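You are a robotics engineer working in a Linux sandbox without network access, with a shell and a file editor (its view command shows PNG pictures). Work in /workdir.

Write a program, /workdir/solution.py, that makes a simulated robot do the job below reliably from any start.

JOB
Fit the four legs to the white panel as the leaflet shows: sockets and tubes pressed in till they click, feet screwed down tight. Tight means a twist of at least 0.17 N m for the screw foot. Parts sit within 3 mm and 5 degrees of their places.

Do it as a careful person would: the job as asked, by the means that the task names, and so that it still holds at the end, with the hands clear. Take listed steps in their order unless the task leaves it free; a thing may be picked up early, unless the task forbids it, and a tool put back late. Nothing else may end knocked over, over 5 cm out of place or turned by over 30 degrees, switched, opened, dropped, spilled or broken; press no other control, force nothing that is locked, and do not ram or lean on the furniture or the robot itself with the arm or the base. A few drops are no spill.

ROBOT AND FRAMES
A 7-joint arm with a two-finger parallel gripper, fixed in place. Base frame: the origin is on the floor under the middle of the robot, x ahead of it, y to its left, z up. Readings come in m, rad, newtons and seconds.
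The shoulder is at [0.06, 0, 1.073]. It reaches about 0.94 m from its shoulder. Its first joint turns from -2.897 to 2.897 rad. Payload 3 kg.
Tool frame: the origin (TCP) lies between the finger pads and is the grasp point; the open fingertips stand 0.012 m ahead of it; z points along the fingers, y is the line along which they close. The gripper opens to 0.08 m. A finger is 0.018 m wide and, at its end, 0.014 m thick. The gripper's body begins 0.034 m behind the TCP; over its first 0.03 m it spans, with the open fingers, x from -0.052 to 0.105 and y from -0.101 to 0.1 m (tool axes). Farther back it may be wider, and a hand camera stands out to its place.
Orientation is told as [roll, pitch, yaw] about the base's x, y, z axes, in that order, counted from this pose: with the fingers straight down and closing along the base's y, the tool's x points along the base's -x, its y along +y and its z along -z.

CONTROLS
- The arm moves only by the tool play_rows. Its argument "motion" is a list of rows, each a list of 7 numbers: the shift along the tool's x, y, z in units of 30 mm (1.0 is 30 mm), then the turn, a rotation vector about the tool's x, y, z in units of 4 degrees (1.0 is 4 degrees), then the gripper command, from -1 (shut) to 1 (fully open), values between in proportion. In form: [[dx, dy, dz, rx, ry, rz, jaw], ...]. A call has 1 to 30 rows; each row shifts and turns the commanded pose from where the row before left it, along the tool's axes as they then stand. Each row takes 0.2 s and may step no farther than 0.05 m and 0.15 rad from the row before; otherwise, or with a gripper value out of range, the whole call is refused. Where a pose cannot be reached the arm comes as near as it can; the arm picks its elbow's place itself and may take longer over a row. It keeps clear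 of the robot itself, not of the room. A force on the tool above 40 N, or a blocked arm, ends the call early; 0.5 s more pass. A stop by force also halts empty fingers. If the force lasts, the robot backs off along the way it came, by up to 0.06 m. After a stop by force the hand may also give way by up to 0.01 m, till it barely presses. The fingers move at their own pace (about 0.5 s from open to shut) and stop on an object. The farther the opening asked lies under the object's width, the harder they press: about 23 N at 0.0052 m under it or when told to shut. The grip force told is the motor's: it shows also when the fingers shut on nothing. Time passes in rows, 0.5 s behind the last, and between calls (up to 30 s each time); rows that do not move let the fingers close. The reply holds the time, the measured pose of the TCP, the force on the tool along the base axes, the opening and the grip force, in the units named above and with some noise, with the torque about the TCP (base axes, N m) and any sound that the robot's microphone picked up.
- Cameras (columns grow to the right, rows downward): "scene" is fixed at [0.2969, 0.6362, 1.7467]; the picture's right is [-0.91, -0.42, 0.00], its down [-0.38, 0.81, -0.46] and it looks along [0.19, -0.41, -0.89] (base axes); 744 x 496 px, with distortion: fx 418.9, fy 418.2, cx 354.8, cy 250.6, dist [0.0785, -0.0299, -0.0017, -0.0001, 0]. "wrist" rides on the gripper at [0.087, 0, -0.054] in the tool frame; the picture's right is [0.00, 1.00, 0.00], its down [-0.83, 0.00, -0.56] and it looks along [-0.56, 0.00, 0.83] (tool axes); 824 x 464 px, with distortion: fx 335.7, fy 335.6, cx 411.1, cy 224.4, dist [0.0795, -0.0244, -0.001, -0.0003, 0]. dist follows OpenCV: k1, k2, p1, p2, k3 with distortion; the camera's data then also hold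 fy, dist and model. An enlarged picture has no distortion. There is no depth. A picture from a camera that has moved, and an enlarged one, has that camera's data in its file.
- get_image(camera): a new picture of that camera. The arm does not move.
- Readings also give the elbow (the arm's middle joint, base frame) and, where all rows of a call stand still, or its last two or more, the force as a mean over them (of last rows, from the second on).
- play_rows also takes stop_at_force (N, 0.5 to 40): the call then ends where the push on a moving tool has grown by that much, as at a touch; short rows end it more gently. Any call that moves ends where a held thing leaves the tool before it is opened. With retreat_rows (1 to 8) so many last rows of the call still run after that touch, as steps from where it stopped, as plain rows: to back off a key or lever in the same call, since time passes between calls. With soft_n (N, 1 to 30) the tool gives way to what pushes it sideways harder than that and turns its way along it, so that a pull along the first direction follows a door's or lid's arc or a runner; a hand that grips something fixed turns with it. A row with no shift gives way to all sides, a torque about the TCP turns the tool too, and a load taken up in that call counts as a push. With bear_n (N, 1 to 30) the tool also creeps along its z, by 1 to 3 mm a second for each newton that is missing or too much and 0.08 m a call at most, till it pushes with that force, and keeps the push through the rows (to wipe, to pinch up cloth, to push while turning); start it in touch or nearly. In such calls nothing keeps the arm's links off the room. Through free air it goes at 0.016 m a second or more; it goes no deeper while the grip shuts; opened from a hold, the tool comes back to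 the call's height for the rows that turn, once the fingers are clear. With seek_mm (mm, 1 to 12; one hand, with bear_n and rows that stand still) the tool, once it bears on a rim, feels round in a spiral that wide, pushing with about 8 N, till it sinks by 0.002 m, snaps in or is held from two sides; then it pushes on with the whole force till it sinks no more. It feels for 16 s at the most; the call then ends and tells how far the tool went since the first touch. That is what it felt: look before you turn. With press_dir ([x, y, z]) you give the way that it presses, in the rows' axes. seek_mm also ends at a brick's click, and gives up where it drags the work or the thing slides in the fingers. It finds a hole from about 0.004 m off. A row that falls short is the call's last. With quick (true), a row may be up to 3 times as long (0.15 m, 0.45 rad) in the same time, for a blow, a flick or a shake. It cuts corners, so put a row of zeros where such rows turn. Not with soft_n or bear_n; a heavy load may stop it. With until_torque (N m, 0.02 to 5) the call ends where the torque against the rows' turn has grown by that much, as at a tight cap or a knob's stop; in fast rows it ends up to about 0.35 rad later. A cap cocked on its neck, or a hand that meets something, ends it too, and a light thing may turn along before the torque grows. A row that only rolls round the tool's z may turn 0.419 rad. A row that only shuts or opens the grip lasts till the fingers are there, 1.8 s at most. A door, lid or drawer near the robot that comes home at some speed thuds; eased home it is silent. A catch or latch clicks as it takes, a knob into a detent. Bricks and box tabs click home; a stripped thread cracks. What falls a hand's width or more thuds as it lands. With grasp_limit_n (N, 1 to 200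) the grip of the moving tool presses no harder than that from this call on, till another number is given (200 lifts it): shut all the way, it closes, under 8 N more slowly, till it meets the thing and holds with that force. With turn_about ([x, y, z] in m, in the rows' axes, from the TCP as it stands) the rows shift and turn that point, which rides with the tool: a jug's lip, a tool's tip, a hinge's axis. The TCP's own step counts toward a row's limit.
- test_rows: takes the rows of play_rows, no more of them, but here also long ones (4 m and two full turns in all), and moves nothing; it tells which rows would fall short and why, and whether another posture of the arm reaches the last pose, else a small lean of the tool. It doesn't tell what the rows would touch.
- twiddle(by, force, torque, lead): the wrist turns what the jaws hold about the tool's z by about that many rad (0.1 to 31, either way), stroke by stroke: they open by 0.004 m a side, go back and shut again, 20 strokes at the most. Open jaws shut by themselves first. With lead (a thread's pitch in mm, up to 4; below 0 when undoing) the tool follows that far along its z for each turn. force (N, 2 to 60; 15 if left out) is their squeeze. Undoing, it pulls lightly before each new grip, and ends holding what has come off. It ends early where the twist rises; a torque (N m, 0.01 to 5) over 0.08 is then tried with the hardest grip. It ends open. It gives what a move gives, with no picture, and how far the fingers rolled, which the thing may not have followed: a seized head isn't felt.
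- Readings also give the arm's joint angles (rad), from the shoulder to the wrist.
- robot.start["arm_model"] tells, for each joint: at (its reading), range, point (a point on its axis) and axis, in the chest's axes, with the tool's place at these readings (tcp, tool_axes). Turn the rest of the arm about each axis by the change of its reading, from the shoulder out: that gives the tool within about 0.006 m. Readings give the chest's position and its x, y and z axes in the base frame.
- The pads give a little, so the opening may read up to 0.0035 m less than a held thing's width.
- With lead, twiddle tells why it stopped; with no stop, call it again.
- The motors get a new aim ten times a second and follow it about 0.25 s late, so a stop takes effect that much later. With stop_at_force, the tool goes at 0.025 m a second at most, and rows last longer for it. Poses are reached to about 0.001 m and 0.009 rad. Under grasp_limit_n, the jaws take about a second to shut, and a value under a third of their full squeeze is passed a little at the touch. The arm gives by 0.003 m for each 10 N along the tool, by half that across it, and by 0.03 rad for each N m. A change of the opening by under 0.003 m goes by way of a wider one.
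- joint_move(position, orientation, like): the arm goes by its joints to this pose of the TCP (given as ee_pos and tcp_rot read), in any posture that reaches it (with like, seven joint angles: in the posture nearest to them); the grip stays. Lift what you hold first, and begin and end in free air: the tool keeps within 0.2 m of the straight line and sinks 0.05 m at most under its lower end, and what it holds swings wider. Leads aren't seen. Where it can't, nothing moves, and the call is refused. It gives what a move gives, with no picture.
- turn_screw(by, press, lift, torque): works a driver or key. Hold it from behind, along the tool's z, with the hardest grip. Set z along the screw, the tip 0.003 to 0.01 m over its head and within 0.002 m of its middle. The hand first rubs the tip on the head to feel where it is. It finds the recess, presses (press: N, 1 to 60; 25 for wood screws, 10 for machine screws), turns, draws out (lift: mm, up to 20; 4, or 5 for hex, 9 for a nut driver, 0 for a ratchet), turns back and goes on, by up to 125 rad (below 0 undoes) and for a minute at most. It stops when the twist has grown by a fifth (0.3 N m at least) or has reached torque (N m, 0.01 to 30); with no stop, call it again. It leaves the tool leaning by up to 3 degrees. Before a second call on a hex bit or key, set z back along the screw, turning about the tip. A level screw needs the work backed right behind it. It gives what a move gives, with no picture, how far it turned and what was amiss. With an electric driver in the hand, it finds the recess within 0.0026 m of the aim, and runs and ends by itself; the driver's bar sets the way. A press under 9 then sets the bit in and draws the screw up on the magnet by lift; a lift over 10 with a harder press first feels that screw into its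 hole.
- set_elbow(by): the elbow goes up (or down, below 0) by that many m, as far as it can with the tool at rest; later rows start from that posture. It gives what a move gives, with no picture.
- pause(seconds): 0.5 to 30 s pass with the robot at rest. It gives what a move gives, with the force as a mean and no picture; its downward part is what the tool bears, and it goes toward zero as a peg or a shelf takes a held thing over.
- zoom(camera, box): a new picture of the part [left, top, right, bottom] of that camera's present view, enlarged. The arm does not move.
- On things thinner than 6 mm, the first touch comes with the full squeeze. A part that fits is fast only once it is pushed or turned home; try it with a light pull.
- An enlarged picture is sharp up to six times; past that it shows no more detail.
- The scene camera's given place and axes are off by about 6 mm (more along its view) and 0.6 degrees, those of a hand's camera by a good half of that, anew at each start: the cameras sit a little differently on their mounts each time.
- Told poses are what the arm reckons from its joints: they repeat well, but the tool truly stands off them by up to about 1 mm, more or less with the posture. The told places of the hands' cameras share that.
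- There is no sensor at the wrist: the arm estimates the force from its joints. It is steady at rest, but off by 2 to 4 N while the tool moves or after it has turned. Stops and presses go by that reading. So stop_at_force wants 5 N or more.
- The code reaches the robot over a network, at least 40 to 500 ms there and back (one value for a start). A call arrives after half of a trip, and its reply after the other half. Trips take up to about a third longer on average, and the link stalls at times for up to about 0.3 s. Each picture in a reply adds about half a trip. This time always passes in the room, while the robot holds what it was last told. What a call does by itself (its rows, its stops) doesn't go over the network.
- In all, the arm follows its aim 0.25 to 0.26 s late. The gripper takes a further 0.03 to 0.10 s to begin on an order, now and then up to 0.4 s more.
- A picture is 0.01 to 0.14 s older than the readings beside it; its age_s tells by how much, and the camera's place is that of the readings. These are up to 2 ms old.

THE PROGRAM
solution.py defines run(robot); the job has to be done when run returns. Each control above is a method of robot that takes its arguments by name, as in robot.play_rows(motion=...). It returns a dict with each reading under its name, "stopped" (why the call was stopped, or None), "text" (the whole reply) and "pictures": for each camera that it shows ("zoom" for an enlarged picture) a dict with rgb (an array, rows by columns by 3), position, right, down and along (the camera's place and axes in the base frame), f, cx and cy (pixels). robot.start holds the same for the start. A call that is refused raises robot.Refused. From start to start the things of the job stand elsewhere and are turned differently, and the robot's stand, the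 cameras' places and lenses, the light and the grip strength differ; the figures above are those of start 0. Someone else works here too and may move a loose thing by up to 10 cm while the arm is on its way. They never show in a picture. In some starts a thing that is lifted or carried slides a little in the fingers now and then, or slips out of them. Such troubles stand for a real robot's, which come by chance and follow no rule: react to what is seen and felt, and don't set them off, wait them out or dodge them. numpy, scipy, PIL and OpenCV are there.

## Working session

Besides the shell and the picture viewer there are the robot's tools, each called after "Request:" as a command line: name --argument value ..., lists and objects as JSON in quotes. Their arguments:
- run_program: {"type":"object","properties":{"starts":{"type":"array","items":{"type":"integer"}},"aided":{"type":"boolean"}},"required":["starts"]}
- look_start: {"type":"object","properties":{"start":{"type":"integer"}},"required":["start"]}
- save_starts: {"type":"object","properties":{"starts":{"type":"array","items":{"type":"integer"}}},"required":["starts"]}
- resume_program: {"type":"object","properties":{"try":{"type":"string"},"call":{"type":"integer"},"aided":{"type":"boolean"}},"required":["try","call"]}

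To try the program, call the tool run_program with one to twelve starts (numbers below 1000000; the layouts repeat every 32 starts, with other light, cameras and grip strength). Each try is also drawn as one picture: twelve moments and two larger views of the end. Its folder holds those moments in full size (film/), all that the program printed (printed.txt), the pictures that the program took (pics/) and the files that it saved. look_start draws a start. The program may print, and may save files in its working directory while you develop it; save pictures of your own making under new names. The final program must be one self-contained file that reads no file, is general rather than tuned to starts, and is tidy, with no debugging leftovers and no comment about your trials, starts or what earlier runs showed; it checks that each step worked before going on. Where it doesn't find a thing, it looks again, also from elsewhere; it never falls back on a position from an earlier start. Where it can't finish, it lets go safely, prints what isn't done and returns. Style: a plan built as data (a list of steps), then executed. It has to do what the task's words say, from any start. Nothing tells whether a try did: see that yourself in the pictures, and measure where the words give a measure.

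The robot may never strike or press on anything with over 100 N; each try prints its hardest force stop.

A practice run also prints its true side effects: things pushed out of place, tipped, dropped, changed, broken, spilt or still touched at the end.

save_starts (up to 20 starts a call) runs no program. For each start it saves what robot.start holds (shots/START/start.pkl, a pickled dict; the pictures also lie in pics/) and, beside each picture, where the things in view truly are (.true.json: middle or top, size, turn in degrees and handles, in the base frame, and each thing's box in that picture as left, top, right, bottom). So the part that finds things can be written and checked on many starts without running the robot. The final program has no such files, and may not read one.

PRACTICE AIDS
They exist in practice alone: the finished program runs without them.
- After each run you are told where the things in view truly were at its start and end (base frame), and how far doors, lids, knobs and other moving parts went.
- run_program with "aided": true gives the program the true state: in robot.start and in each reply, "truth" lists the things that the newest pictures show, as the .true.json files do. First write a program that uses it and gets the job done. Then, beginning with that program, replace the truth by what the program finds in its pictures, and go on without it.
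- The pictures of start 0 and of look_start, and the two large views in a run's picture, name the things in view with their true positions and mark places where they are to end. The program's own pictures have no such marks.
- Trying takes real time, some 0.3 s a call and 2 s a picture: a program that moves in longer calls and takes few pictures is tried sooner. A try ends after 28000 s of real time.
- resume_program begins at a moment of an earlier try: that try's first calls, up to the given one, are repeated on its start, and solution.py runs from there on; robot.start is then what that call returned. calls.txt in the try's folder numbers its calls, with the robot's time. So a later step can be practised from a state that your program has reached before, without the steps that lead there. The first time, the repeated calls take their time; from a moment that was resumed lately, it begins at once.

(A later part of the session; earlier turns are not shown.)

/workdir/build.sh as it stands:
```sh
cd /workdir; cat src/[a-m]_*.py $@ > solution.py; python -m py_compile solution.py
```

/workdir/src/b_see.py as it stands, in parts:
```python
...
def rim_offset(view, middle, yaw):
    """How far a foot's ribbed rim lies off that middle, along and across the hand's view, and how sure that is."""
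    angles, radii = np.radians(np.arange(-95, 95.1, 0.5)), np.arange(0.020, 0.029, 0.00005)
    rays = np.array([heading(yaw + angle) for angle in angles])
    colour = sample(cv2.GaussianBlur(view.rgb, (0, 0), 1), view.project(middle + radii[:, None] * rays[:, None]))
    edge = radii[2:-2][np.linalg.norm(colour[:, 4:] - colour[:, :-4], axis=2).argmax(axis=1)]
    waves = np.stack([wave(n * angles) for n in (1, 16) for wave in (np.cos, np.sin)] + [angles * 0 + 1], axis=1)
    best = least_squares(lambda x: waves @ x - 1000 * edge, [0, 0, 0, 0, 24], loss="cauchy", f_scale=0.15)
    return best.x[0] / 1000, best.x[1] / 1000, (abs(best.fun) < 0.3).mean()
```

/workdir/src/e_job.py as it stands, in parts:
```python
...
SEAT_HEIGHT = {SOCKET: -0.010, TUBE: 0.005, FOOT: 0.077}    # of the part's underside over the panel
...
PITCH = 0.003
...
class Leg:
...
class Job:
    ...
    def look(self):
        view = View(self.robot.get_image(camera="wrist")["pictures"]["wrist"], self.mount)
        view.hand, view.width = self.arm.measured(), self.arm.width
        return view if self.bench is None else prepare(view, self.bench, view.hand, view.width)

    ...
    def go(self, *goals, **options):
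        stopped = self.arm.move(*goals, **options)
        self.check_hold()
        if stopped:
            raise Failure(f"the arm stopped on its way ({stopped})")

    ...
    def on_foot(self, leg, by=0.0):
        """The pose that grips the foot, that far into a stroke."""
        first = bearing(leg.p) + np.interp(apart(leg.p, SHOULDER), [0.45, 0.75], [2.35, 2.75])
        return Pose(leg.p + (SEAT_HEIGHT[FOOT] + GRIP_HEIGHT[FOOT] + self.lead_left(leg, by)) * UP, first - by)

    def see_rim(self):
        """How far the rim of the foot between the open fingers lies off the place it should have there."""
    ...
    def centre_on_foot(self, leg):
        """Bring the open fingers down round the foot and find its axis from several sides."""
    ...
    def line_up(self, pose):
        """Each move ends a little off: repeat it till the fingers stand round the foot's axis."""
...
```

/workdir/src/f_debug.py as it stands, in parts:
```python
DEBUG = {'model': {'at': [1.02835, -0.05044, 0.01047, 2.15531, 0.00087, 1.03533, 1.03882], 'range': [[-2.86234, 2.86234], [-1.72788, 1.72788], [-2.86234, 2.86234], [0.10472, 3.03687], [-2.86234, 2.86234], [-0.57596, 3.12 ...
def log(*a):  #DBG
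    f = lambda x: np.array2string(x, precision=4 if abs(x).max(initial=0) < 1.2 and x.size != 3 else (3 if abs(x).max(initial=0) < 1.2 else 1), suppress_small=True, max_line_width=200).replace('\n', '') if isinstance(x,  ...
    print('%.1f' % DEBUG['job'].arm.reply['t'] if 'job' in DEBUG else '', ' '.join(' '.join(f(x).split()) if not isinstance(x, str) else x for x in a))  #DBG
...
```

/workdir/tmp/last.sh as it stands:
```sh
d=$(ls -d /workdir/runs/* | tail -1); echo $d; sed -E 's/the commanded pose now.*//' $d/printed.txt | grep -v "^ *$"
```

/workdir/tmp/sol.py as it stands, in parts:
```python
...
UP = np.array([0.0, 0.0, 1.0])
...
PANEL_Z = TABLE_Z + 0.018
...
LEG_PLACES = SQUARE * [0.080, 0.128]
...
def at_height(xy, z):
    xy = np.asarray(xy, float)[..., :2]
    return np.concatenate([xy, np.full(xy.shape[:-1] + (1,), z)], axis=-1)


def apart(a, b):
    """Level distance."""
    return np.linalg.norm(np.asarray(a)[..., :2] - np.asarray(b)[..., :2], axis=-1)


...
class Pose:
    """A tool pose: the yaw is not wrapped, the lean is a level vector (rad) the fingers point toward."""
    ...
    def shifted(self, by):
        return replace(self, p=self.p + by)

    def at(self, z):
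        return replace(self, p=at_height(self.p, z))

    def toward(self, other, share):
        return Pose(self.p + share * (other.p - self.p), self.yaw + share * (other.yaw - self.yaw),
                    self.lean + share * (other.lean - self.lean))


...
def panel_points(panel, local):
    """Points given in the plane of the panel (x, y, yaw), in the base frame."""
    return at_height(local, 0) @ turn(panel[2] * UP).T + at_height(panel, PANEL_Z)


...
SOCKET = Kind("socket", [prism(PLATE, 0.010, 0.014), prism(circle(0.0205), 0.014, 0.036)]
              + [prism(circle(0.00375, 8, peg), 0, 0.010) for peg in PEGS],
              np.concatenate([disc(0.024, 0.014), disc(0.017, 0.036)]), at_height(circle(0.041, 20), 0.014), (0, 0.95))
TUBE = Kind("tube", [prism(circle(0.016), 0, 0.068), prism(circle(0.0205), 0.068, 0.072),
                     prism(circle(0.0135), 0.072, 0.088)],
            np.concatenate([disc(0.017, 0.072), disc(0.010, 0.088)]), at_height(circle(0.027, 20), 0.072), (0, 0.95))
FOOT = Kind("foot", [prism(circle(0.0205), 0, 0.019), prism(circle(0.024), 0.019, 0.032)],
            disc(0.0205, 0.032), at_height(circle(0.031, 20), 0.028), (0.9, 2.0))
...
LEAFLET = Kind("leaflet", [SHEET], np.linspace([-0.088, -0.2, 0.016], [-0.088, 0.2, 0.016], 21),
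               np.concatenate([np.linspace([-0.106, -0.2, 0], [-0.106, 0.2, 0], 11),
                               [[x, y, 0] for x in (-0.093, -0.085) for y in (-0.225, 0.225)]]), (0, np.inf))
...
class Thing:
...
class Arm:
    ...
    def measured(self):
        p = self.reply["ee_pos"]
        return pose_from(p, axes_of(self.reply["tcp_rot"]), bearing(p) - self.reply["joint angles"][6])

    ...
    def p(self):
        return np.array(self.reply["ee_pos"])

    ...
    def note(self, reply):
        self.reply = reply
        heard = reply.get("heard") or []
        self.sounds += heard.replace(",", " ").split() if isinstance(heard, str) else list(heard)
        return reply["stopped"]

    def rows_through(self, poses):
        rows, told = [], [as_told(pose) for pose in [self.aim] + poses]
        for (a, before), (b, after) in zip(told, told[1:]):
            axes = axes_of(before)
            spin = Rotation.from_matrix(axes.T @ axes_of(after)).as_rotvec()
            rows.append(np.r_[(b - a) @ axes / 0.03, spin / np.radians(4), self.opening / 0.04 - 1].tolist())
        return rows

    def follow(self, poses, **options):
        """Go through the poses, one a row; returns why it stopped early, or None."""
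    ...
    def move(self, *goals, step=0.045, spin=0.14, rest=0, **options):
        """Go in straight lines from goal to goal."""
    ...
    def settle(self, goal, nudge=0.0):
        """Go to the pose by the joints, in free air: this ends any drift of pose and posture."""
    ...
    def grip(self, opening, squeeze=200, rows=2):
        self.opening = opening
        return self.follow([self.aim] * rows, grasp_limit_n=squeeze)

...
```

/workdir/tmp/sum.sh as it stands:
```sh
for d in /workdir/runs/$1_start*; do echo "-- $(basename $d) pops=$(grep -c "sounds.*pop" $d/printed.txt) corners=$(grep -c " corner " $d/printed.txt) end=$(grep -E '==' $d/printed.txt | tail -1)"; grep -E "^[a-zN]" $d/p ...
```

```bash
cd /workdir; for r in 012 032 046 047 048; do echo == $r; sed -E 's/the commanded pose now.*//' runs/${r}_start1/printed.txt | grep -v "^ *$" | cut -c1-220 | head -12; done
cat > src/x_exp.py <<'E'
def setup(robot, mount, panel, leaflet, upto=3):
    job = Job(robot); DEBUG['job'] = job
    job.mount = np.array(mount); job.panel = np.array(panel); job.leaflet = Thing(LEAFLET, at_height(leaflet, 0.74))
    job.legs = [Leg(p) for p in panel_points(job.panel, LEG_PLACES)]
    for l in job.legs:
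        l.clicks = min(upto, 2)
        for k in (SOCKET, TUBE, FOOT)[:upto]: l.parts[k] = Thing(k, l.p + SEAT_HEIGHT[k] * UP)
    job.first_view = job.look()
    return job, job.arm
def state(arm, leg):
    m = arm.measured()
    return '%5.1f %5.1f %6.1f | %3.0f %3.0f | %5.1f %5.1f %5.1f | %5.2f %5.2f %5.2f | w%.1f e%.0f %s' % (*((arm.p - leg.p) * 1000), *(m.lean[:2] * 1000), *arm.force, *arm.reply['moment'], arm.width * 1000, arm.reply['elbow'][2] * 1000, arm.sounds or '')
E
cat > tmp/e.py <<'E'
def run(robot):
    job, arm = setup(robot, [0.0001, 0.0034, -0.0091, 0.0055, -0.0042, 0.0038], [0.6453, 0, 0], [0.971, 0.107])
    arm.elbow_out = True; leg = job.legs[2]; arm.opening = 0.07
    job.go(arm.aim.shifted(0.04 * UP))
    job.centre_on_foot(leg); log(leg.p.round(5).tolist(), arm.sounds)
    for closed in (False, True):
        job.line_up(job.on_foot(leg)); log('up', state(arm, leg))
        if closed: arm.opening = 0
        arm.follow([arm.aim] * 5, grasp_limit_n=4, soft_n=30); log('cl', state(arm, leg))
        for k in range(10):
            arm.move(job.on_foot(leg, 0.46 * (k + 1)).shifted(-0.00005 * (k + 1) * UP), spin=0.231, rest=3, soft_n=30); log('%2d' % k, state(arm, leg))
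    print(' ' * 3000)
E
bash build.sh src/x_exp.py tmp/e.py
```

```text
== 012
play [0, 0, 5] t: 51.4 | p: [0.5159 -0.0786 0.8511] | r: [0.002 0.002 -0.004] | F: [-0.8 0.3 0.1] | moment: [-0.06 0.02 0.07] | width: 0.0308 | g: 0.0
play grip t: 52.7 | p: [0.516 -0.0788 0.8515] | r: [0.002 0.002 -0.005] | F: [-1.4 0.8 -0.8] | mean force: [-1.23 0.66 -0.64] | moment: [-0.12 -0.08 0.09] | width: 0.0801 | g: 0.0
play ->0.9200 t: 53.8 | p: [0.5154 -0.0773 0.9207] | r: [-0.003 -0.007 0.004] | F: [-1.1 0.2 0.4] | moment: [0.03 -0.1 0.02] | width: 0.0801 | g: 0.0
play ->0.9200 t: 56.0 | p: [0.4545 -0.3659 0.9195] | r: [0.004 0.006 0.0] | F: [-0.6 0.5 0.4] | moment: [0.02 0.0 0.01] | width: 0.0801 | g: 0.0
play ->0.7970 t: 57.3 | p: [0.4541 -0.3665 0.7976] | r: [-0.004 0.0 0.0] | F: [-1.4 0.5 1.5] | moment: [-0.1 -0.15 0.14] | width: 0.0801 | g: 0.0
play ->0.7670 t: 59.3 | p: [0.4541 -0.3664 0.7668] | r: [-0.004 0.0 0.0] | F: [0.5 0.7 -1.1] | moment: [0.02 -0.01 -0.04] | width: 0.0801 | g: 0.0
play grip t: 60.9 | p: [0.4541 -0.3661 0.7668] | r: [-0.006 -0.002 0.0] | F: [0.3 0.4 -1.2] | mean force: [0.15 0.47 -1.17] | moment: [0.05 -0.03 -0.04] | width: 0.048 | g: 20.6
play ->0.9200 t: 62.4 | p: [0.4547 -0.3662 0.9204] | r: [0.004 0.0 0.002] | F: [1.2 -0.3 -1.2] | moment: [0.12 0.1 -0.11] | width: 0.048 | g: 21.2
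play ->0.9200 t: 64.6 | p: [0.5158 -0.0778 0.9202] | r: [0.004 0.0 0.002] | F: [0.5 -0.6 -1.9] | moment: [0.14 0.08 -0.05] | width: 0.048 | g: 21.4
play ->0.8850 t: 65.5 | p: [0.5156 -0.0787 0.885] | r: [-0.002 0.001 0.0] | F: [2.3 -0.3 -0.9] | moment: [0.16 0.17 -0.1] | width: 0.048 | g: 21.2
play [0.2  0.35 0.  ] t: 66.4 | p: [0.517 -0.0782 0.8851] | r: [-0.002 0.003 0.0] | F: [1.3 0.0 -1.0] | moment: [0.13 0.12 -0.14] | width: 0.048 | g: 21.3
play [-0.5   0.1  -0.05] t: 67.3 | p: [0.5162 -0.0776 0.8851] | r: [-0.002 0.003 0.0] | F: [1.1 0.2 -0.4] | moment: [0.14 0.12 -0.12] | width: 0.048 | g: 21.3
== 032
401.7 centre -1.22 [-1.1 1.8] 0.7419
405.8 centre 0.35 [-1.5 -0. ] 0.6613
409.9 centre 1.92 [-0.1 -1.8] 0.6694
414.1 centre 3.49 [0.7505 0.864 ] 0.7019
414.1 mean [-0.4772 0.197 ]
422.9   land [-0.2128 0.043 ] [0.002, 0.0, 1.082]
424.8   land [-0.0128 -0.057 ] [0.0, 0.002, 1.082]
427.1 grip [-0.313 0.143 -0.1 ] []
8707] | tcp_rot: [0.004, 0.0, 0.537] | wrist_force: [-0.8, -3.8, 2.4] | moment: [0.19, -0.47, 0.02] | width: 0.0488 | grip_force: 2.4 | joint angles: [0.045, 0.548, 0.253, 1.857, -0.185, 0.759, -0.14] | elbow: [0.2919, 0
431.1 [ -0. 0. 112.7] [0.004, 0.0, 0.537] [('tube', -33.0, 0.851), ('cket', -89.0, 0.784), ('foot', -120.0, 0.876)]
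== 046
408.0   land [0.2 0. ] [0.003, -0.002, 1.078]
410.0   land [0.1 0.2] [0.002, -0.002, 1.082]
411.9   land [0.1 0.2] [0.002, 0.0, 1.084]
413.9   land [-0.3 0.4] [0.002, 0.0, 1.086]
415.8   land [-0.2 0.3] [0.0, 0.002, 1.086]
417.7   land [0.1 0.1] [0.0, 0.002, 1.082]
419.1 at [ 0.1 0.1 -0.1] [0. 0. 0.] [0.0, 0.002, 1.082] [0.14, 0.539, 0.154, 1.859, -0.117, 0.754, -0.726] 0.0557 []
421.2 g [ 0. 0.1 -0.1] [-0.31 0.27 0.25] [0.0, 0.002, 1.084] [0.14, 0.539, 0.154, 1.859, -0.117, 0.754, -0.726] 0.0488 []
426.8 0.5 0.506 1 None [ 0. 0.1 -0.3] [-1.04 1.2 -0.3 ] [0.0, 0.002, 0.583] [0.22, 0.534, 0.066, 1.861, -0.051, 0.75, -0.271] 0.0739 []
434.3 1 0.995 1 None [ 0. -0.1 -0.9] [-2.1 2.4 -1. ] [0.002, 0.002, -0.421] [0.382, 0.536, -0.108, 1.861, 0.086, 0.749, 0.646] 0.0739 []
451.8 2 2.007 3 None [-0.2 -0.6 -1.8] [-1.8 3.4 -1.6] [-0.005, 0.005, -1.37] [0.527, 0.555, -0.267, 1.855, 0.209, 0.764, 1.517] 0.0739 []
457.2 4 0.524 1 it has come off its thread and is still held [-0.2 -0.8 -2.1] [-0.9 3.3 -2.1] [-0.007, 0.005, -1.894] [0.609, 0.569, -0.356, 1.854, 0.286, 0.771, 1.991] 0.0488 ['pop']
== 047
7.5 at [-0.2 -0.3 -0.2] [0.0, -0.003, 2.602] [0.393, 0.487, -0.12, 1.855, 0.08, 0.808, -2.372] 0.0801 []
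14.5 1 0 0 the jaws are shut, and hold nothing [-0.2 -0.3 -0.2] [0.0, -0.003, 2.602] [0.393, 0.487, -0.12, 1.855, 0.08, 0.806, -2.372] 0 []
16.8 1 0 0 the jaws are shut, and hold nothing [-0.2 -0.3 -0.2] [0.0, -0.003, 2.602] [0.393, 0.487, -0.12, 1.855, 0.08, 0.806, -2.372] 0 []
19.0 1 0 0 the jaws are shut, and hold nothing [-0.2 -0.3 -0.2] [0.0, -0.003, 2.602] [0.393, 0.487, -0.12, 1.855, 0.08, 0.808, -2.372] 0 []
21.2 1 0 0 the jaws are shut, and hold nothing [-0.2 -0.3 -0.2] [0.0, -0.003, 2.602] [0.393, 0.487, -0.12, 1.855, 0.08, 0.808, -2.372] 0 []
23.4 -1 0 0 the jaws are shut, and hold nothing [-0.2 -0.3 -0.2] [0.0, -0.003, 2.602] [0.393, 0.487, -0.12, 1.855, 0.08, 0.806, -2.372] 0 []
25.8 -1 0 0 the jaws are shut, and hold nothing [-0.2 -0.3 -0.2] [0.0, -0.003, 2.602] [0.393, 0.487, -0.12, 1.855, 0.08, 0.806, -2.372] 0 []
28.1 -1 0 0 the jaws are shut, and hold nothing [-0.2 -0.3 -0.2] [0.0, -0.003, 2.602] [0.393, 0.487, -0.12, 1.855, 0.08, 0.806, -2.372] 0 []
30.3 -1 0 0 the jaws are shut, and hold nothing [-0.2 -0.3 -0.2] [0.0, -0.003, 2.602] [0.393, 0.487, -0.12, 1.855, 0.08, 0.806, -2.372] 0 []
32.5 1.3 0 0 the jaws are shut, and hold nothing [-0.2 -0.3 -0.2] [0.0, -0.003, 2.602] [0.393, 0.487, -0.12, 1.855, 0.08, 0.806, -2.372] 0 []
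34.7 1.6 0 0 the jaws are shut, and hold nothing [-0.2 -0.3 -0.2] [0.0, -0.003, 2.602] [0.393, 0.487, -0.12, 1.855, 0.08, 0.806, -2.372] 0 []
37.0 -2 0 0 the jaws are shut, and hold nothing [-0.2 -0.3 -0.2] [0.0, -0.003, 2.602] [0.393, 0.487, -0.12, 1.855, 0.08, 0.806, -2.372] 0 []
== 048
8.9 at [-0.3 -0.1 0.3] [2.1 1.9] 3.101 [0.428, 0.951, 0.096, 1.393, -0.108, 0.801, -2.543] 0.07 []
17.0 1 0.995 1 None [-0.4 0. 0.2] [-1.7 -1. ] 2.1 [0.459, 0.949, 0.054, 1.391, -0.063, 0.803, -1.566] 0.0616 []
24.4 1 0.995 1 None [-0.3 0. 0.1] [-0.9 -1.8] 1.101 [0.518, 0.951, -0.023, 1.389, 0.023, 0.805, -0.611] 0.0616 []
31.9 1 0.995 1 None [-0.6 0.8 0.3] [-2.2 1.8] 0.101 [0.597, 0.955, -0.124, 1.388, 0.141, 0.81, 0.326] 0.0616 []
39.4 1 0.995 1 None [-0.2 0.2 0.1] [ 4.2 -0.5] -0.897 [0.693, 0.969, -0.246, 1.389, 0.276, 0.813, 1.257] 0.0616 []
47.1 -1 -0.995 1 None [-1.1 -0.3 0. ] [2. 0.2] 0.101 [0.518, 0.946, -0.021, 1.398, 0.021, 0.796, 0.389] 0.0616 []
54.6 -1 -0.995 1 None [-1.2 0.2 0.1] [ 1.8 -3.1] 1.105 [0.377, 0.955, 0.162, 1.395, -0.19, 0.806, -0.503] 0.0616 []
62.3 -1 -0.995 1 None [-1. -0.2 0.2] [-1.6 -3.2] 2.101 [0.243, 0.988, 0.34, 1.381, -0.386, 0.843, -1.401] 0.0616 []
69.8 -1 -0.995 1 None [-0.6 -0.4 0.2] [ 4. -0.2] 3.102 [0.124, 1.031, 0.503, 1.374, -0.569, 0.878, -2.316] 0.0616 []
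78.1 1.2 1.204 2 None [-0.9 -0.4 0.1] [ 3.5 -4.1] 1.899 [0.269, 0.977, 0.302, 1.386, -0.347, 0.829, -1.216] 0.0616 []
86.7 1.4 1.396 2 None [-0.8 -0.5 0.1] [-0.7 5.3] 0.505 [0.452, 0.946, 0.061, 1.398, -0.063, 0.798, 0.028] 0.0616 []
96.2 -2 -2.007 2 it has come off its thread and is still held [-1.5 -1.3 4.6] [-1.2 -1.6] 2.506 [0.185, 0.993, 0.415, 1.388, -0.464, 0.86, -1.768] 0.0407 []
```

Request:
resume_program --try "068_start35" --call 279 --aided true

```text
start 35: the program ran to its end; ended at 527 s after 55 calls; force stops 0; side effects: plinth foot3 is still touched; picture: runs/069_start35/film.png
truly, at the start (base frame, m): leg socket middle [0.504, 0.302, 0.758], turned -93.0 degrees; leg tube middle [0.856, -0.165, 0.784], turned 177.0 degrees; screw foot middle [0.513, -0.318, 0.756], turned 22.0 degrees; leg socket middle [0.533, 0.472, 0.758], turned -53.0 degrees; leg tube middle [0.825, -0.255, 0.784], turned 158.0 degrees; screw foot middle [0.647, -0.391, 0.756], turned -82.0 degrees; leg socket middle [0.76, 0.264, 0.758], turned 152.0 degrees; leg tube middle [0.561, -0.401, 0.784], turned -92.0 degrees; screw foot middle [0.609, -0.28, 0.756], turned -163.0 degrees; leg socket middle [0.653, 0.312, 0.758], turned -146.0 degrees; leg tube middle [0.569, -0.489, 0.784], turned 25.0 degrees; screw foot middle [0.76, -0.367, 0.756], turned -163.0 degrees
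truly, at the end (base frame, m): leg socket middle [0.725, 0.128, 0.766], turned -180.0 degrees; screw foot middle [0.725, -0.128, 0.86], turned 164.0 degrees; leg socket middle [0.565, -0.128, 0.766], turned -91.0 degrees; leg tube middle [0.565, -0.128, 0.807], turned 173.0 degrees; screw foot middle [0.565, 0.128, 0.86], turned -97.0 degrees; leg socket middle [0.565, 0.128, 0.766], turned 90.0 degrees; leg tube middle [0.565, 0.128, 0.807], turned -93.0 degrees; leg socket middle [0.725, -0.128, 0.766], turned -90.0 degrees; screw foot middle [0.565, -0.128, 0.858], turned -32.0 degrees; bottom panel middle [0.645, 0.0, 0.749], turned -90.0 degrees
```

```bash
cd /workdir; bash tmp/last.sh
```

```text
/workdir/runs/069_start35
459.4   rim -0.7158 -0.04952 0.8399 gap 0.05028
462.2   rim -0.5455 0.6902 0.8399 gap 0.09393
465.1   rim 0.5687 0.5562 0.8898 gap 0.06724
467.9   rim 0.3647 -0.4014 0.9213 gap 0.06384
467.9   centre [-0.017 0.746 0.044]
467.9 [0.56528, -0.12725, 0.758] []
479.5   lined up 11 [ 0.217 -0.446 -0.4 ] 1.152 0.5211
480.8 up   0.2  -0.4  112.5 |   2   2 |  -4.3  -0.9  -4.8 |  0.32 -0.73 -0.26 | w57.8 e1152 
482.4 cl   0.2  -0.4  112.5 |   2   2 |   0.0   0.0  -0.1 | -0.01  0.00  0.01 | w57.8 e1152 
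484.1  0   0.1  -0.5  112.5 |   3   1 |   1.8   0.6  -0.2 | -0.10  0.09 -0.10 | w57.8 e1153 
485.7  1   0.1  -0.5  112.5 |   2  -1 |  -0.9   0.1   0.7 | -0.18 -0.04 -0.05 | w57.8 e1154 
487.4  2   0.0  -0.6  112.5 |   1  -1 |   1.3  -0.8  -0.5 |  0.24  0.17  0.18 | w57.8 e1154 
489.0  3  -0.1  -0.7  112.0 |   3  -1 |   0.3   0.9   1.4 | -0.08  0.13  0.07 | w57.8 e1154 
490.7  4  -0.1  -0.7  112.0 |   2  -2 |   0.6  -0.8   1.5 | -0.01  0.07 -0.05 | w57.8 e1154 
492.3  5  -0.1  -0.6  111.9 |   1  -3 |   0.9   0.4  -0.1 | -0.08  0.13 -0.06 | w57.8 e1154 
494.0  6   0.1  -0.7  111.0 |  -1  -3 |  -0.1   0.3  -0.0 |  0.09  0.20  0.17 | w57.8 e1154 
495.6  7   0.0  -0.6  110.9 |  -4  -4 |  -0.2   0.8  -0.1 | -0.20 -0.23  0.00 | w57.8 e1153 
497.3  8   0.0  -0.5  110.8 |   1   4 |   0.4  -0.5   1.5 |  0.07  0.11 -0.03 | w57.8 e1154 
498.9  9   0.0  -0.3  109.8 |   3   3 |   0.6   0.2   0.5 |  0.05  0.10  0.12 | w57.8 e1153 
507.0   lined up 0 [-0.183 -0.046 0.1 ] 1.155 0.5211
508.2 up  -0.2  -0.0  113.1 |   0   0 |  -3.8  -0.3  -3.8 |  0.18 -0.75 -0.27 | w57.8 e1155 
510.7 cl  -0.5  -0.3  113.1 |   1   1 |  -0.2  -0.1   0.2 |  0.03  0.01  0.00 | w47.9 e1155 
512.3  0  -0.5  -0.3  112.9 |   2   0 |   1.2  -0.4  -0.9 | -0.16  0.20  0.08 | w47.9 e1155 
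514.0  1  -0.4  -0.3  112.7 |   2  -1 |   0.6   1.4   0.1 | -0.07  0.08 -0.01 | w47.9 e1156 
515.6  2  -0.3  -0.2  112.4 |   4  -1 |   0.9  -1.5   0.8 |  0.05 -0.04 -0.14 | w47.9 e1156 
517.3  3  -0.2  -0.3  112.2 |   3  -3 |  -0.7   0.4   0.6 | -0.02  0.00  0.11 | w47.9 e1156 
519.0  4  -0.2  -0.4  112.0 |  -0  -3 |   0.3  -0.3   1.3 |  0.07  0.18  0.05 | w47.9 e1155 
520.6  5  -0.1  -0.7  111.7 |  -1  -4 |   2.1  -0.3   0.6 |  0.03  0.00 -0.14 | w47.9 e1155 
522.2  6   0.4  -0.0  111.4 |  -1  -3 |  -0.7  -0.6   0.6 | -0.08  0.19 -0.11 | w47.6 e1155 ['pop']
523.9  7   0.2  -0.1  110.9 |   0  -2 |   0.4   1.6   1.2 | -0.11 -0.04  0.26 | w47.4 e1154 ['pop']
525.5  8   0.0  -0.3  110.9 |  -1  -4 |  -0.4  -1.2   0.2 |  0.10  0.22 -0.03 | w47.3 e1154 ['pop']
527.2  9  -0.1  -0.3  110.7 |   3   3 |  -1.0   0.4   0.9 |  0.03 -0.11  0.00 | w47.3 e1154 ['pop']
```

```bash
cd /workdir; cat >> src/x_exp.py <<'E'
def cycle(arm, by, squeeze, n=5, opening=0.054, back=True):
    a = arm.aim; g = replace(a, yaw=a.yaw - by)
    m = int(np.ceil(abs(by) / 0.4))
    poses = [a] * 4 + [a.toward(g, (k + 1) / n) for k in range(n)] + [g] * 4 + ([g.toward(a, (k + 1) / m) for k in range(m)] if back else [])
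    arm.opening = opening
    rows = arm.rows_through(poses)
    for row in rows[:n + 5]: row[6] = -1
    stopped = arm.note(arm.robot.play_rows(motion=rows, grasp_limit_n=squeeze, soft_n=30))
    arm.aim = arm.measured() if stopped else poses[-1]
    return stopped
def foot_truth(job, leg):
    r = job.robot.zoom(camera='wrist', box=[300, 150, 520, 400])
    return [(t['yaw'], t['foot_top_z'][1]) for t in r['truth'] if apart(t['centre'], leg.p) < 0.03 and 'foot' in t['name']]
E
cat > tmp/e.py <<'E'
def run(robot):
    job, arm = setup(robot, [0.0001, 0.0034, -0.0091, 0.0055, -0.0042, 0.0038], [0.6453, 0.0005, 0], [0.971, 0.107])
    arm.elbow_out = True; arm.opening = 0.07
    for k in (2, 1, 0, 3):
        leg = job.legs[k]; leg.turned = 6.0; arm.sounds = []
        job.go(arm.aim.shifted(0.04 * UP))
        job.centre_on_foot(leg); log(leg.p.round(5).tolist(), arm.sounds, foot_truth(job, leg))
        job.line_up(job.on_foot(leg, 1.9)); log('up', state(arm, leg))
        for k in range(16):
            cycle(arm, 1.15, 2); log('%2d' % k, state(arm, leg))
            if arm.sounds: break
        log(foot_truth(job, leg))
    print(' ' * 3000)
E
bash build.sh src/x_exp.py tmp/e.py
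```

```text
(no output)
```

Request:
resume_program --try "068_start35" --call 279 --aided true

```text
start 35: the program crashed; ended at 510 s after 45 calls; force stops 0; side effects: none; picture: runs/070_start35/film.png
truly, at the start (base frame, m): leg socket middle [0.504, 0.302, 0.758], turned -93.0 degrees; leg tube middle [0.856, -0.165, 0.784], turned 177.0 degrees; screw foot middle [0.513, -0.318, 0.756], turned 22.0 degrees; leg socket middle [0.533, 0.472, 0.758], turned -53.0 degrees; leg tube middle [0.825, -0.255, 0.784], turned 158.0 degrees; screw foot middle [0.647, -0.391, 0.756], turned -82.0 degrees; leg socket middle [0.76, 0.264, 0.758], turned 152.0 degrees; leg tube middle [0.561, -0.401, 0.784], turned -92.0 degrees; screw foot middle [0.609, -0.28, 0.756], turned -163.0 degrees; leg socket middle [0.653, 0.312, 0.758], turned -146.0 degrees; leg tube middle [0.569, -0.489, 0.784], turned 25.0 degrees; screw foot middle [0.76, -0.367, 0.756], turned -163.0 degrees
truly, at the end (base frame, m): leg socket middle [0.725, 0.128, 0.766], turned -180.0 degrees; leg tube middle [0.725, -0.128, 0.807], turned -145.0 degrees; screw foot middle [0.725, -0.128, 0.86], turned 164.0 degrees; leg socket middle [0.565, -0.128, 0.767], turned -91.0 degrees; leg tube middle [0.565, -0.128, 0.808], turned 173.0 degrees; screw foot middle [0.565, 0.128, 0.86], turned -97.0 degrees; leg socket middle [0.565, 0.128, 0.766], turned 90.0 degrees; leg tube middle [0.565, 0.128, 0.807], turned -93.0 degrees; screw foot middle [0.725, 0.128, 0.86], turned 136.0 degrees; leg socket middle [0.725, -0.128, 0.766], turned -90.0 degrees; leg tube middle [0.725, 0.128, 0.807], turned -19.0 degrees; screw foot middle [0.565, -0.128, 0.86], turned 95.0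 degrees; bottom panel middle [0.645, 0.0, 0.749], turned -90.0 degrees; leaflet middle [0.967, 0.107, 0.873], turned -91.0 degrees
459.3   rim 3.546 -0.07507 0.5302 gap 0.04817
462.2   rim 4.054 0.05462 0.5407 gap 0.09244
465.0   rim 4.292 0.03705 0.5407 gap 0.0656
467.9   rim 4.046 -0.0007482 0.5013 gap 0.06223
467.9   centre [-0.041 0.064 -0.011]
467.9 [0.56526, -0.12744, 0.758] [] [(-133.0, 0.876)]
478.8   lined up 7 [-0.059 -0.364 -0.128] 1.125 0.5211
480.0 up  -0.1  -0.4  109.1 |  -2  -1 |  -1.0  -0.8  -5.5 |  0.24 -0.36 -0.21 | w57.8 e1125 
484.7  0  -0.1  -0.3  108.8 |   1  -2 |  -1.5   0.8   2.7 | -0.08  0.17 -0.04 | w53.9 e1167 
489.3  1   0.0  -0.2  108.9 |  -1   2 |  -0.1   0.1  -0.7 |  0.04 -0.29  0.00 | w54.5 e1200 ['pop']
489.3 [(95.0, 0.876)]
501.2   rim 4.723 -0.294 0.4882 gap 0.04791
504.1   rim 4.092 0.2204 0.4331 gap 0.05209
506.9   rim 4.32 0.2693 0.4436 gap 0.05055
509.8   rim 4.582 -0.1078 0.4619 gap 0.08431
Traceback (most recent call last):
  File "solution.py", line 1193, in run
    job.centre_on_foot(leg); log(leg.p.round(5).tolist(), arm.sounds, foot_truth(job, leg))
    ~~~~~~~~~~~~~~~~~~^^^^^
  File "solution.py", line 1070, in centre_on_foot
    raise Failure("the foot's rim was not seen")
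<run_path>.Failure: the foot's rim was not seen
```

```bash
cd /workdir; bash tmp/last.sh | grep -v " rim "
```

```text
/workdir/runs/070_start35
467.9   centre [-0.041 0.064 -0.011]
467.9 [0.56526, -0.12744, 0.758] [] [(-133.0, 0.876)]
478.8   lined up 7 [-0.059 -0.364 -0.128] 1.125 0.5211
480.0 up  -0.1  -0.4  109.1 |  -2  -1 |  -1.0  -0.8  -5.5 |  0.24 -0.36 -0.21 | w57.8 e1125 
484.7  0  -0.1  -0.3  108.8 |   1  -2 |  -1.5   0.8   2.7 | -0.08  0.17 -0.04 | w53.9 e1167 
489.3  1   0.0  -0.2  108.9 |  -1   2 |  -0.1   0.1  -0.7 |  0.04 -0.29  0.00 | w54.5 e1200 ['pop']
489.3 [(95.0, 0.876)]
Traceback (most recent call last):
  File "solution.py", line 1193, in run
    job.centre_on_foot(leg); log(leg.p.round(5).tolist(), arm.sounds, foot_truth(job, leg))
    ~~~~~~~~~~~~~~~~~~^^^^^
  File "solution.py", line 1070, in centre_on_foot
```

```bash
cd /workdir; cat > tmp/e.py <<'E'
def run(robot):
    job = Job(robot); DEBUG['job'] = job; arm = job.arm
    leg = Leg(np.array([0.565, -0.128, PANEL_Z]))
    job.go(arm.aim.at(1.05), Pose(np.array([0.5, 0, 1.0]), 0.0)); arm.elbow_out = True; arm.settle(arm.aim)
    P = job.on_foot(leg); job.go(P.at(0.92)); arm.settle(arm.aim); job.go(P)
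    def st(tag): log('%-5s' % tag, state(arm, leg)[:29], (np.array(arm.reply['joint angles']) * 1000 - q0).round().astype(int).tolist(), round(arm.reply['elbow'][2] * 1000))
    def t(by, n, tag, **kw):
        a = arm.aim; g = replace(a, yaw=a.yaw - by)
        arm.follow([a.toward(g, (k + 1) / n) for k in range(n)] + [g] * 2, **kw); st(tag)
    job.line_up(P); q0 = np.array(arm.reply['joint angles']) * 1000; st('up')
    for k in range(4): t(1.15, 5, 'fw', soft_n=30)
    for k in range(4): t(-1.15, 5, 'bk', soft_n=30)
    job.line_up(P); q0 = np.array(arm.reply['joint angles']) * 1000; st('up')
    for k in range(3): t(1.15, 5, 'fw', soft_n=30); t(-1.15, 5, 'bk', soft_n=30)
    job.line_up(P); q0 = np.array(arm.reply['joint angles']) * 1000; st('up')
    for k in range(2): t(1.15, 3, 'fw3', soft_n=30); t(-1.15, 3, 'bk3', soft_n=30)
    job.line_up(P); q0 = np.array(arm.reply['joint angles']) * 1000; st('up')
    for k in range(3): t(1.15, 10, 'fw10', soft_n=30); t(-1.15, 10, 'bk10', soft_n=30)
    print(' ' * 3000)
E
bash build.sh src/x_exp.py tmp/e.py
```

```text
(no output)
```

Request:
run_program --starts '[35]' --aided true

```text
start 35: the program ran to its end; ended at 96 s after 54 calls; force stops 0; side effects: none; picture: runs/071_start35/film.png
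truly, at the start (base frame, m): leg socket middle [0.504, 0.302, 0.758], turned -93.0 degrees; leg tube middle [0.856, -0.165, 0.784], turned 177.0 degrees; screw foot middle [0.513, -0.318, 0.756], turned 22.0 degrees; leg socket middle [0.533, 0.472, 0.758], turned -53.0 degrees; leg tube middle [0.825, -0.255, 0.784], turned 158.0 degrees; screw foot middle [0.647, -0.391, 0.756], turned -82.0 degrees; leg socket middle [0.76, 0.264, 0.758], turned 152.0 degrees; leg tube middle [0.561, -0.401, 0.784], turned -92.0 degrees; screw foot middle [0.609, -0.28, 0.756], turned -163.0 degrees; leg socket middle [0.653, 0.312, 0.758], turned -146.0 degrees; leg tube middle [0.569, -0.489, 0.784], turned 25.0 degrees; screw foot middle [0.76, -0.367, 0.756], turned -163.0 degrees
truly, at the end (base frame, m): leg socket middle [0.504, 0.302, 0.758], turned -93.0 degrees; leg tube middle [0.856, -0.165, 0.784], turned 177.0 degrees; screw foot middle [0.513, -0.318, 0.756], turned 22.0 degrees; leg socket middle [0.533, 0.472, 0.758], turned -53.0 degrees; leg tube middle [0.825, -0.255, 0.784], turned 158.0 degrees; screw foot middle [0.647, -0.391, 0.756], turned -82.0 degrees; leg socket middle [0.76, 0.264, 0.758], turned 152.0 degrees; leg tube middle [0.561, -0.401, 0.784], turned -92.0 degrees; screw foot middle [0.609, -0.28, 0.756], turned -163.0 degrees; leg socket middle [0.653, 0.312, 0.758], turned -146.0 degrees; leg tube middle [0.569, -0.489, 0.784], turned 25.0 degrees; screw foot middle [0.76, -0.367, 0.756], turned -163.0 degrees; bottom panel middle [0.646, 0.0, 0.749], turned -90.0 degrees
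```

```bash
cd /workdir; bash tmp/last.sh | grep -v " rim "
```

```text
/workdir/runs/071_start35
16.6   lined up 0 [ 0. -0.1 0. ] 1.152 0.521
17.8 up     -0.1  -0.2  113.1 |   0   0  [0, 0, 0, 0, 0, 0, 0] 1152
19.9 fw     -0.3  -0.3  113.0 |  -3   2  [-2, -7, 1, -2, -5, -3, 1147] 1154
21.9 fw     -0.1   0.0  112.9 |   0   2  [-2, -11, 3, 0, -3, -5, 2297] 1155
24.0 fw     -0.3  -0.2  112.8 |   2   1  [0, -9, 3, 2, -1, -7, 3444] 1154
26.0 fw     -0.2  -0.1  112.8 |  -2  -4  [0, -2, 1, 0, -3, -3, 4601] 1152
28.1 bk      0.0  -0.5  113.1 |   2   5  [-17, -143, 52, 5, -87, -120, 3465] 1191
30.1 bk      0.4   0.1  112.9 |  -1  -2  [-47, -307, 124, 14, -211, -261, 2365] 1232
32.2 bk      0.0   0.0  112.6 |  -1  -2  [-113, -517, 230, 37, -385, -432, 1292] 1280
34.2 bk      0.0  -0.2  112.9 |  -2  -1  [-255, -742, 398, 65, -635, -600, 292] 1321
47.0   lined up 11 [ 0.2 -0.4 0.2] 1.152 0.521
48.3 up      0.2  -0.5  113.2 |  -2  -1  [0, 0, 0, 0, 0, 0, 0] 1152
50.3 fw      0.0  -0.5  113.0 |  -3   2  [-1, -7, 1, -1, -5, -1, 1149] 1154
52.4 bk      0.3  -0.3  113.0 |  -3   0  [-19, -157, 59, 6, -104, -132, 28] 1194
54.4 fw      0.0  -0.4  113.2 |  -1   3  [-14, -131, 49, 6, -82, -108, 1168] 1187
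56.5 bk      0.1   0.2  112.7 |   3   2  [-43, -311, 124, 20, -206, -263, 62] 1233
58.5 fw     -0.1  -0.3  112.7 |   3  -2  [-29, -246, 96, 16, -160, -214, 1194] 1217
60.6 bk      0.1  -0.4  112.6 |   2   4  [-89, -452, 193, 30, -321, -378, 116] 1266
64.3   lined up 1 [ 0.1 0.1 -0.1] 1.153 0.521
65.5 up      0.1   0.1  112.9 |  -1   2  [0, 0, 0, 0, 0, 0, 0] 1153
67.4 fw3    -0.1   0.0  112.8 |  -1   3  [-2, -7, 2, 2, -4, -6, 1145] 1155
69.2 bk3    -0.1  -0.2  112.8 |   4  -2  [-16, -157, 60, 13, -98, -140, 21] 1195
71.1 fw3     0.0  -0.5  113.0 |   1  -3  [-14, -127, 48, 7, -83, -112, 1168] 1187
73.0 bk3     0.2  -0.4  112.8 |  -0   4  [-51, -307, 123, 18, -208, -260, 65] 1233
76.4   lined up 1 [ 0.2 0.1 -0.2] 1.152 0.521
77.7 up      0.2   0.1  112.8 |   2   1  [0, 0, 0, 0, 0, 0, 0] 1152
80.8 fw10   -0.1  -0.1  112.6 |   1   2  [-2, -7, 3, 0, -5, -7, 1154] 1154
83.8 bk10    0.0  -0.4  112.8 |  -2   5  [-21, -159, 61, 5, -107, -132, 30] 1195
86.9 fw10    0.0  -0.7  113.1 |  -1   2  [-17, -129, 49, 4, -88, -110, 1173] 1187
89.9 bk10    0.2  -0.2  112.8 |  -1   2  [-49, -309, 124, 16, -215, -261, 74] 1233
93.0 fw10    0.3  -0.3  112.8 |   0   0  [-35, -246, 97, 11, -168, -211, 1201] 1218
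96.0 bk10   -0.2   0.3  113.0 |  -1   2  [-89, -454, 193, 30, -332, -380, 122] 1267
```

```bash
cd /workdir; python - <<'E'
p='/workdir/src/b_see.py'; s=open(p).read()
s=s.replace("    return best.x[0] / 1000, best.x[1]","    DEBUG['phase'] = (np.arctan2(best.x[3], best.x[2]) / 16, np.hypot(*best.x[2:4]), best.x[4])  #DBG\n    return best.x[0] / 1000, best.x[1]")
open(p,'w').write(s)
E
cat > tmp/e.py <<'E'
def run(robot):
    job, arm = setup(robot, [0.0001, 0.0034, -0.0091, 0.0055, -0.0042, 0.0038], [0.6453, 0.0005, 0], [0.971, 0.107])
    arm.elbow_out = True; arm.opening = 0.07
    leg = job.legs[2]; leg.p = np.array([0.56526, -0.12744, 0.758])
    job.line_up(job.on_foot(leg)); log('up', state(arm, leg), foot_truth(job, leg))
    P = arm.aim
    for k in range(18):
        arm.opening = 0.056
        arm.move(replace(P, yaw=P.yaw - 0.04 * k), rest=3, soft_n=30)
        if k % 4 == 0: job.see_rim(); log(DEBUG['phase'], foot_truth(job, leg))
        arm.opening = 0
        arm.follow([arm.aim] * 4, grasp_limit_n=2, soft_n=30); log('%.2f' % (0.04 * k), state(arm, leg), arm.reply['grip_force'])
    arm.opening = 0.07; arm.grip(0.07); job.go(arm.aim.shifted(0.04 * UP))
    for w in (0.048, 0.056, 0.048, 0.07, 0.048, 0.0475, 0.047, 0.052, 0.0475):
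        arm.grip(w, squeeze=4, rows=3); log(w, arm.width, arm.reply['grip_force'])
    for w in (0.056, 0.048, 0.056, 0.048, 0.07, 0.048, 0.0475, 0.047, 0.052, 0.0475):
        arm.grip(w, squeeze=200, rows=3); log(w, arm.width, arm.reply['grip_force'])
    print(' ' * 3000)
E
bash build.sh src/x_exp.py tmp/e.py
```

```text
(no output)
```

Request:
resume_program --try "068_start35" --call 279 --aided true

```text
start 35: the program ran to its end; ended at 556 s after 72 calls; force stops 0; side effects: none; picture: runs/072_start35/film.png
truly, at the start (base frame, m): leg socket middle [0.504, 0.302, 0.758], turned -93.0 degrees; leg tube middle [0.856, -0.165, 0.784], turned 177.0 degrees; screw foot middle [0.513, -0.318, 0.756], turned 22.0 degrees; leg socket middle [0.533, 0.472, 0.758], turned -53.0 degrees; leg tube middle [0.825, -0.255, 0.784], turned 158.0 degrees; screw foot middle [0.647, -0.391, 0.756], turned -82.0 degrees; leg socket middle [0.76, 0.264, 0.758], turned 152.0 degrees; leg tube middle [0.561, -0.401, 0.784], turned -92.0 degrees; screw foot middle [0.609, -0.28, 0.756], turned -163.0 degrees; leg socket middle [0.653, 0.312, 0.758], turned -146.0 degrees; leg tube middle [0.569, -0.489, 0.784], turned 25.0 degrees; screw foot middle [0.76, -0.367, 0.756], turned -163.0 degrees
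truly, at the end (base frame, m): leg socket middle [0.725, 0.128, 0.766], turned -180.0 degrees; leg tube middle [0.725, -0.128, 0.807], turned -145.0 degrees; screw foot middle [0.725, -0.128, 0.86], turned 164.0 degrees; leg socket middle [0.565, -0.128, 0.766], turned -90.0 degrees; leg tube middle [0.565, -0.128, 0.807], turned 174.0 degrees; screw foot middle [0.565, 0.128, 0.86], turned -97.0 degrees; leg socket middle [0.565, 0.128, 0.766], turned 90.0 degrees; leg tube middle [0.565, 0.128, 0.807], turned -93.0 degrees; screw foot middle [0.725, 0.128, 0.86], turned 136.0 degrees; leg socket middle [0.725, -0.128, 0.766], turned -90.0 degrees; leg tube middle [0.725, 0.128, 0.807], turned -19.0 degrees; screw foot middle [0.565, -0.128, 0.86], turned -134.0 degrees; bottom panel middle [0.645, 0.0, 0.749], turned -90.0 degrees
```

```bash
cd /workdir; bash tmp/last.sh | grep -v " rim " | sed 's/np.float64//g'
```

```text
/workdir/runs/072_start35
456.9   lined up 0 [ 0.04 0.04 -0.2 ] 1.155 0.5211
458.2 up   0.0   0.1  112.8 |  -3   0 |  -2.3   0.1  -5.2 | -0.10 -0.49 -0.10 | w57.8 e1155  [(-133.0, 0.876)]
459.6 ((-0.007101569965477814), (0.5947152646394344), (23.64500374130468)) [(-133.0, 0.876)]
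462.0 0.00  -0.2  -0.1  112.9 |  -3   0 |  -1.0  -0.3   0.1 | -0.02 -0.01 -0.09 | w48.0 e1155  4.5
465.5 0.04  -0.2  -0.1  112.9 |  -3   1 |  -0.3  -0.1   0.1 |  0.01 -0.01  0.02 | w47.6 e1155  2
468.8 0.08  -0.3  -0.1  112.9 |  -3   1 |  -0.3  -0.1   0.1 |  0.03 -0.02 -0.02 | w47.3 e1155  2.2
472.3 0.12  -0.3  -0.1  112.9 |  -3   1 |  -0.2  -0.1   0.2 |  0.02 -0.01  0.00 | w47.8 e1155  3.9
473.8 ((0.14866838430419504), (0.5668502198429467), (23.519562781957912)) [(-134.0, 0.876)]
476.3 0.16  -0.3  -0.1  112.9 |   1   3 |   0.2  -0.1  -0.0 |  0.00 -0.08  0.02 | w47.9 e1156  4.4
481.1 0.20  -0.4  -0.2  113.0 |   1   2 |  -0.2  -0.1   0.4 | -0.02  0.00 -0.03 | w48.2 e1156  4.7
484.8 0.24  -0.4  -0.2  113.0 |  -0   1 |   0.0   0.1   0.1 |  0.01  0.01 -0.02 | w48.4 e1156  4.4
488.3 0.28  -0.4  -0.2  113.1 |  -1   2 |   0.2   0.1  -0.0 |  0.01  0.06  0.03 | w48.7 e1156  3.6
489.7 ((-0.0822607802937313), (0.5714970543443889), (23.67542868125522)) [(-134.0, 0.876)]
492.2 0.32  -0.3  -0.2  113.1 |  -1   2 |   0.2   0.0  -0.1 |  0.01  0.02 -0.01 | w48.7 e1156  4.1
495.9 0.36  -0.4  -0.2  113.1 |  -2   1 |   0.2   0.1   0.0 | -0.02  0.04  0.01 | w48.8 e1156  4.4
499.9 0.40  -0.4  -0.2  113.0 |  -2   1 |   0.1   0.1  -0.1 |  0.01  0.00 -0.01 | w48.8 e1156  3.5
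503.3 0.44  -0.3  -0.2  113.1 |  -2   2 |   0.1   0.1   0.2 | -0.03 -0.03  0.04 | w48.5 e1156  3.9
504.8 ((0.06649272332104636), (0.5713591184510037), (23.72497504039756)) [(-134.0, 0.876)]
507.3 0.48  -0.3  -0.2  113.1 |  -2   2 |   0.2   0.2   0.4 | -0.02 -0.12 -0.04 | w48.2 e1156  3.9
510.8 0.52  -0.3  -0.3  113.1 |  -2   2 |   0.0   0.1   0.1 |  0.02 -0.03 -0.01 | w48.0 e1156  3.4
514.3 0.56  -0.2  -0.3  113.1 |  -1   2 |   0.2   0.0   0.0 | -0.01  0.01  0.00 | w47.8 e1156  4.2
517.8 0.60  -0.2  -0.3  113.1 |  -2   2 |   0.1  -0.1   0.1 | -0.02 -0.02 -0.03 | w47.2 e1156  3.8
519.3 ((-0.16344668001858267), (0.5713454978386948), (23.543644064750858)) [(-134.0, 0.876)]
521.8 0.64  -0.2  -0.3  113.1 |   0   2 |   0.3  -0.1   0.2 | -0.01  0.00 -0.04 | w47.4 e1156  4.7
525.9 0.68  -0.2  -0.3  113.1 |   0   2 |   0.1   0.0   0.2 | -0.01  0.01  0.03 | w47.9 e1156  3.6
530.4 0.048 0.0479 0
531.9 0.056 0.0559 0.1
533.3 0.048 0.0473 0
534.8 0.07 0.0703 0.1
537.2 0.048 0.0482 0.2
538.5 0.0475 0.0482 0
539.7 0.047 0.0482 0
541.0 0.052 0.0514 0.1
542.2 0.0475 0.0473 0.1
543.7 0.056 0.0563 0.1
545.1 0.048 0.0482 0.1
546.6 0.056 0.0563 0
548.0 0.048 0.0482 0
549.5 0.07 0.0703 0
550.9 0.048 0.0482 0.1
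552.2 0.0475 0.0482 0.1
553.4 0.047 0.0473 0
554.7 0.052 0.0523 0.1
556.1 0.0475 0.0473 0.1
```

```bash
cd /workdir; cat >> src/x_exp.py <<'E'
def seek_flats(job, leg):
    arm = job.arm; out = []
    for k in range(8):
        arm.opening = 0.048
        arm.follow([arm.aim] * 4, grasp_limit_n=3, soft_n=30); out.append((round(arm.width * 1000, 1), arm.reply['grip_force']))
        if arm.reply['grip_force'] < 0.6 and arm.width < 0.0485: break
        arm.opening = 0.054
        arm.follow([arm.aim] * 2 + [replace(arm.aim, yaw=arm.aim.yaw - 0.17)], soft_n=30)
    return out
E
cat > tmp/e.py <<'E'
def run(robot):
    job, arm = setup(robot, [0.0001, 0.0034, -0.0091, 0.0055, -0.0042, 0.0038], [0.6453, 0.0005, 0], [0.971, 0.107])
    arm.elbow_out = True; arm.opening = 0.07
    for n in (2, 1, 0, 3):
        leg = job.legs[n]; arm.sounds = []
        job.go(arm.aim.shifted(0.04 * UP))
        job.centre_on_foot(leg); log(leg.p.round(5).tolist(), arm.sounds, foot_truth(job, leg))
        for k in range(4):
            job.line_up(job.on_foot(leg))
            log(seek_flats(job, leg), state(arm, leg))
            a = arm.aim; by = a.yaw - job.on_foot(leg, 4.9).yaw
            g = Pose(a.p - (n % 2) * by * PITCH / 6.283 * UP, a.yaw - by)
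            arm.move(g, spin=0.23, rest=1, soft_n=30); leg.turned += by
            log('%.0f' % np.degrees(by), state(arm, leg), arm.reply['grip_force'], foot_truth(job, leg))
            arm.opening = 0.07; arm.follow([arm.aim] * 2, soft_n=30)
            if arm.sounds: break
    print(' ' * 3000)
E
bash build.sh src/x_exp.py tmp/e.py
```

```text
(no output)
```

Request:
resume_program --try "068_start35" --call 279 --aided true

```text
start 35: the program ran to its end; ended at 988 s after 341 calls; force stops 0; side effects: none; picture: runs/073_start35/film.png
truly, at the start (base frame, m): leg socket middle [0.504, 0.302, 0.758], turned -93.0 degrees; leg tube middle [0.856, -0.165, 0.784], turned 177.0 degrees; screw foot middle [0.513, -0.318, 0.756], turned 22.0 degrees; leg socket middle [0.533, 0.472, 0.758], turned -53.0 degrees; leg tube middle [0.825, -0.255, 0.784], turned 158.0 degrees; screw foot middle [0.647, -0.391, 0.756], turned -82.0 degrees; leg socket middle [0.76, 0.264, 0.758], turned 152.0 degrees; leg tube middle [0.561, -0.401, 0.784], turned -92.0 degrees; screw foot middle [0.609, -0.28, 0.756], turned -163.0 degrees; leg socket middle [0.653, 0.312, 0.758], turned -146.0 degrees; leg tube middle [0.569, -0.489, 0.784], turned 25.0 degrees; screw foot middle [0.76, -0.367, 0.756], turned -163.0 degrees
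truly, at the end (base frame, m): leg socket middle [0.725, 0.128, 0.767], turned 179.0 degrees; leg tube middle [0.725, -0.128, 0.807], turned -146.0 degrees; screw foot middle [0.725, -0.128, 0.852], turned -58.0 degrees; leg socket middle [0.565, -0.128, 0.767], turned -91.0 degrees; leg tube middle [0.565, -0.128, 0.808], turned 173.0 degrees; screw foot middle [0.566, 0.128, 0.857], turned -134.0 degrees; leg socket middle [0.566, 0.128, 0.766], turned 90.0 degrees; leg tube middle [0.566, 0.128, 0.807], turned -92.0 degrees; screw foot middle [0.725, 0.128, 0.857], turned 22.0 degrees; leg socket middle [0.725, -0.128, 0.766], turned -91.0 degrees; leg tube middle [0.725, 0.128, 0.808], turned -20.0 degrees; screw foot middle [0.565, -0.128, 0.859], turned -11.0 degrees; bottom panel middle [0.645, 0.0, 0.749], turned -90.0 degrees; leaflet middle [0.967, 0.107, 0.873], turned -91.0 degrees
```

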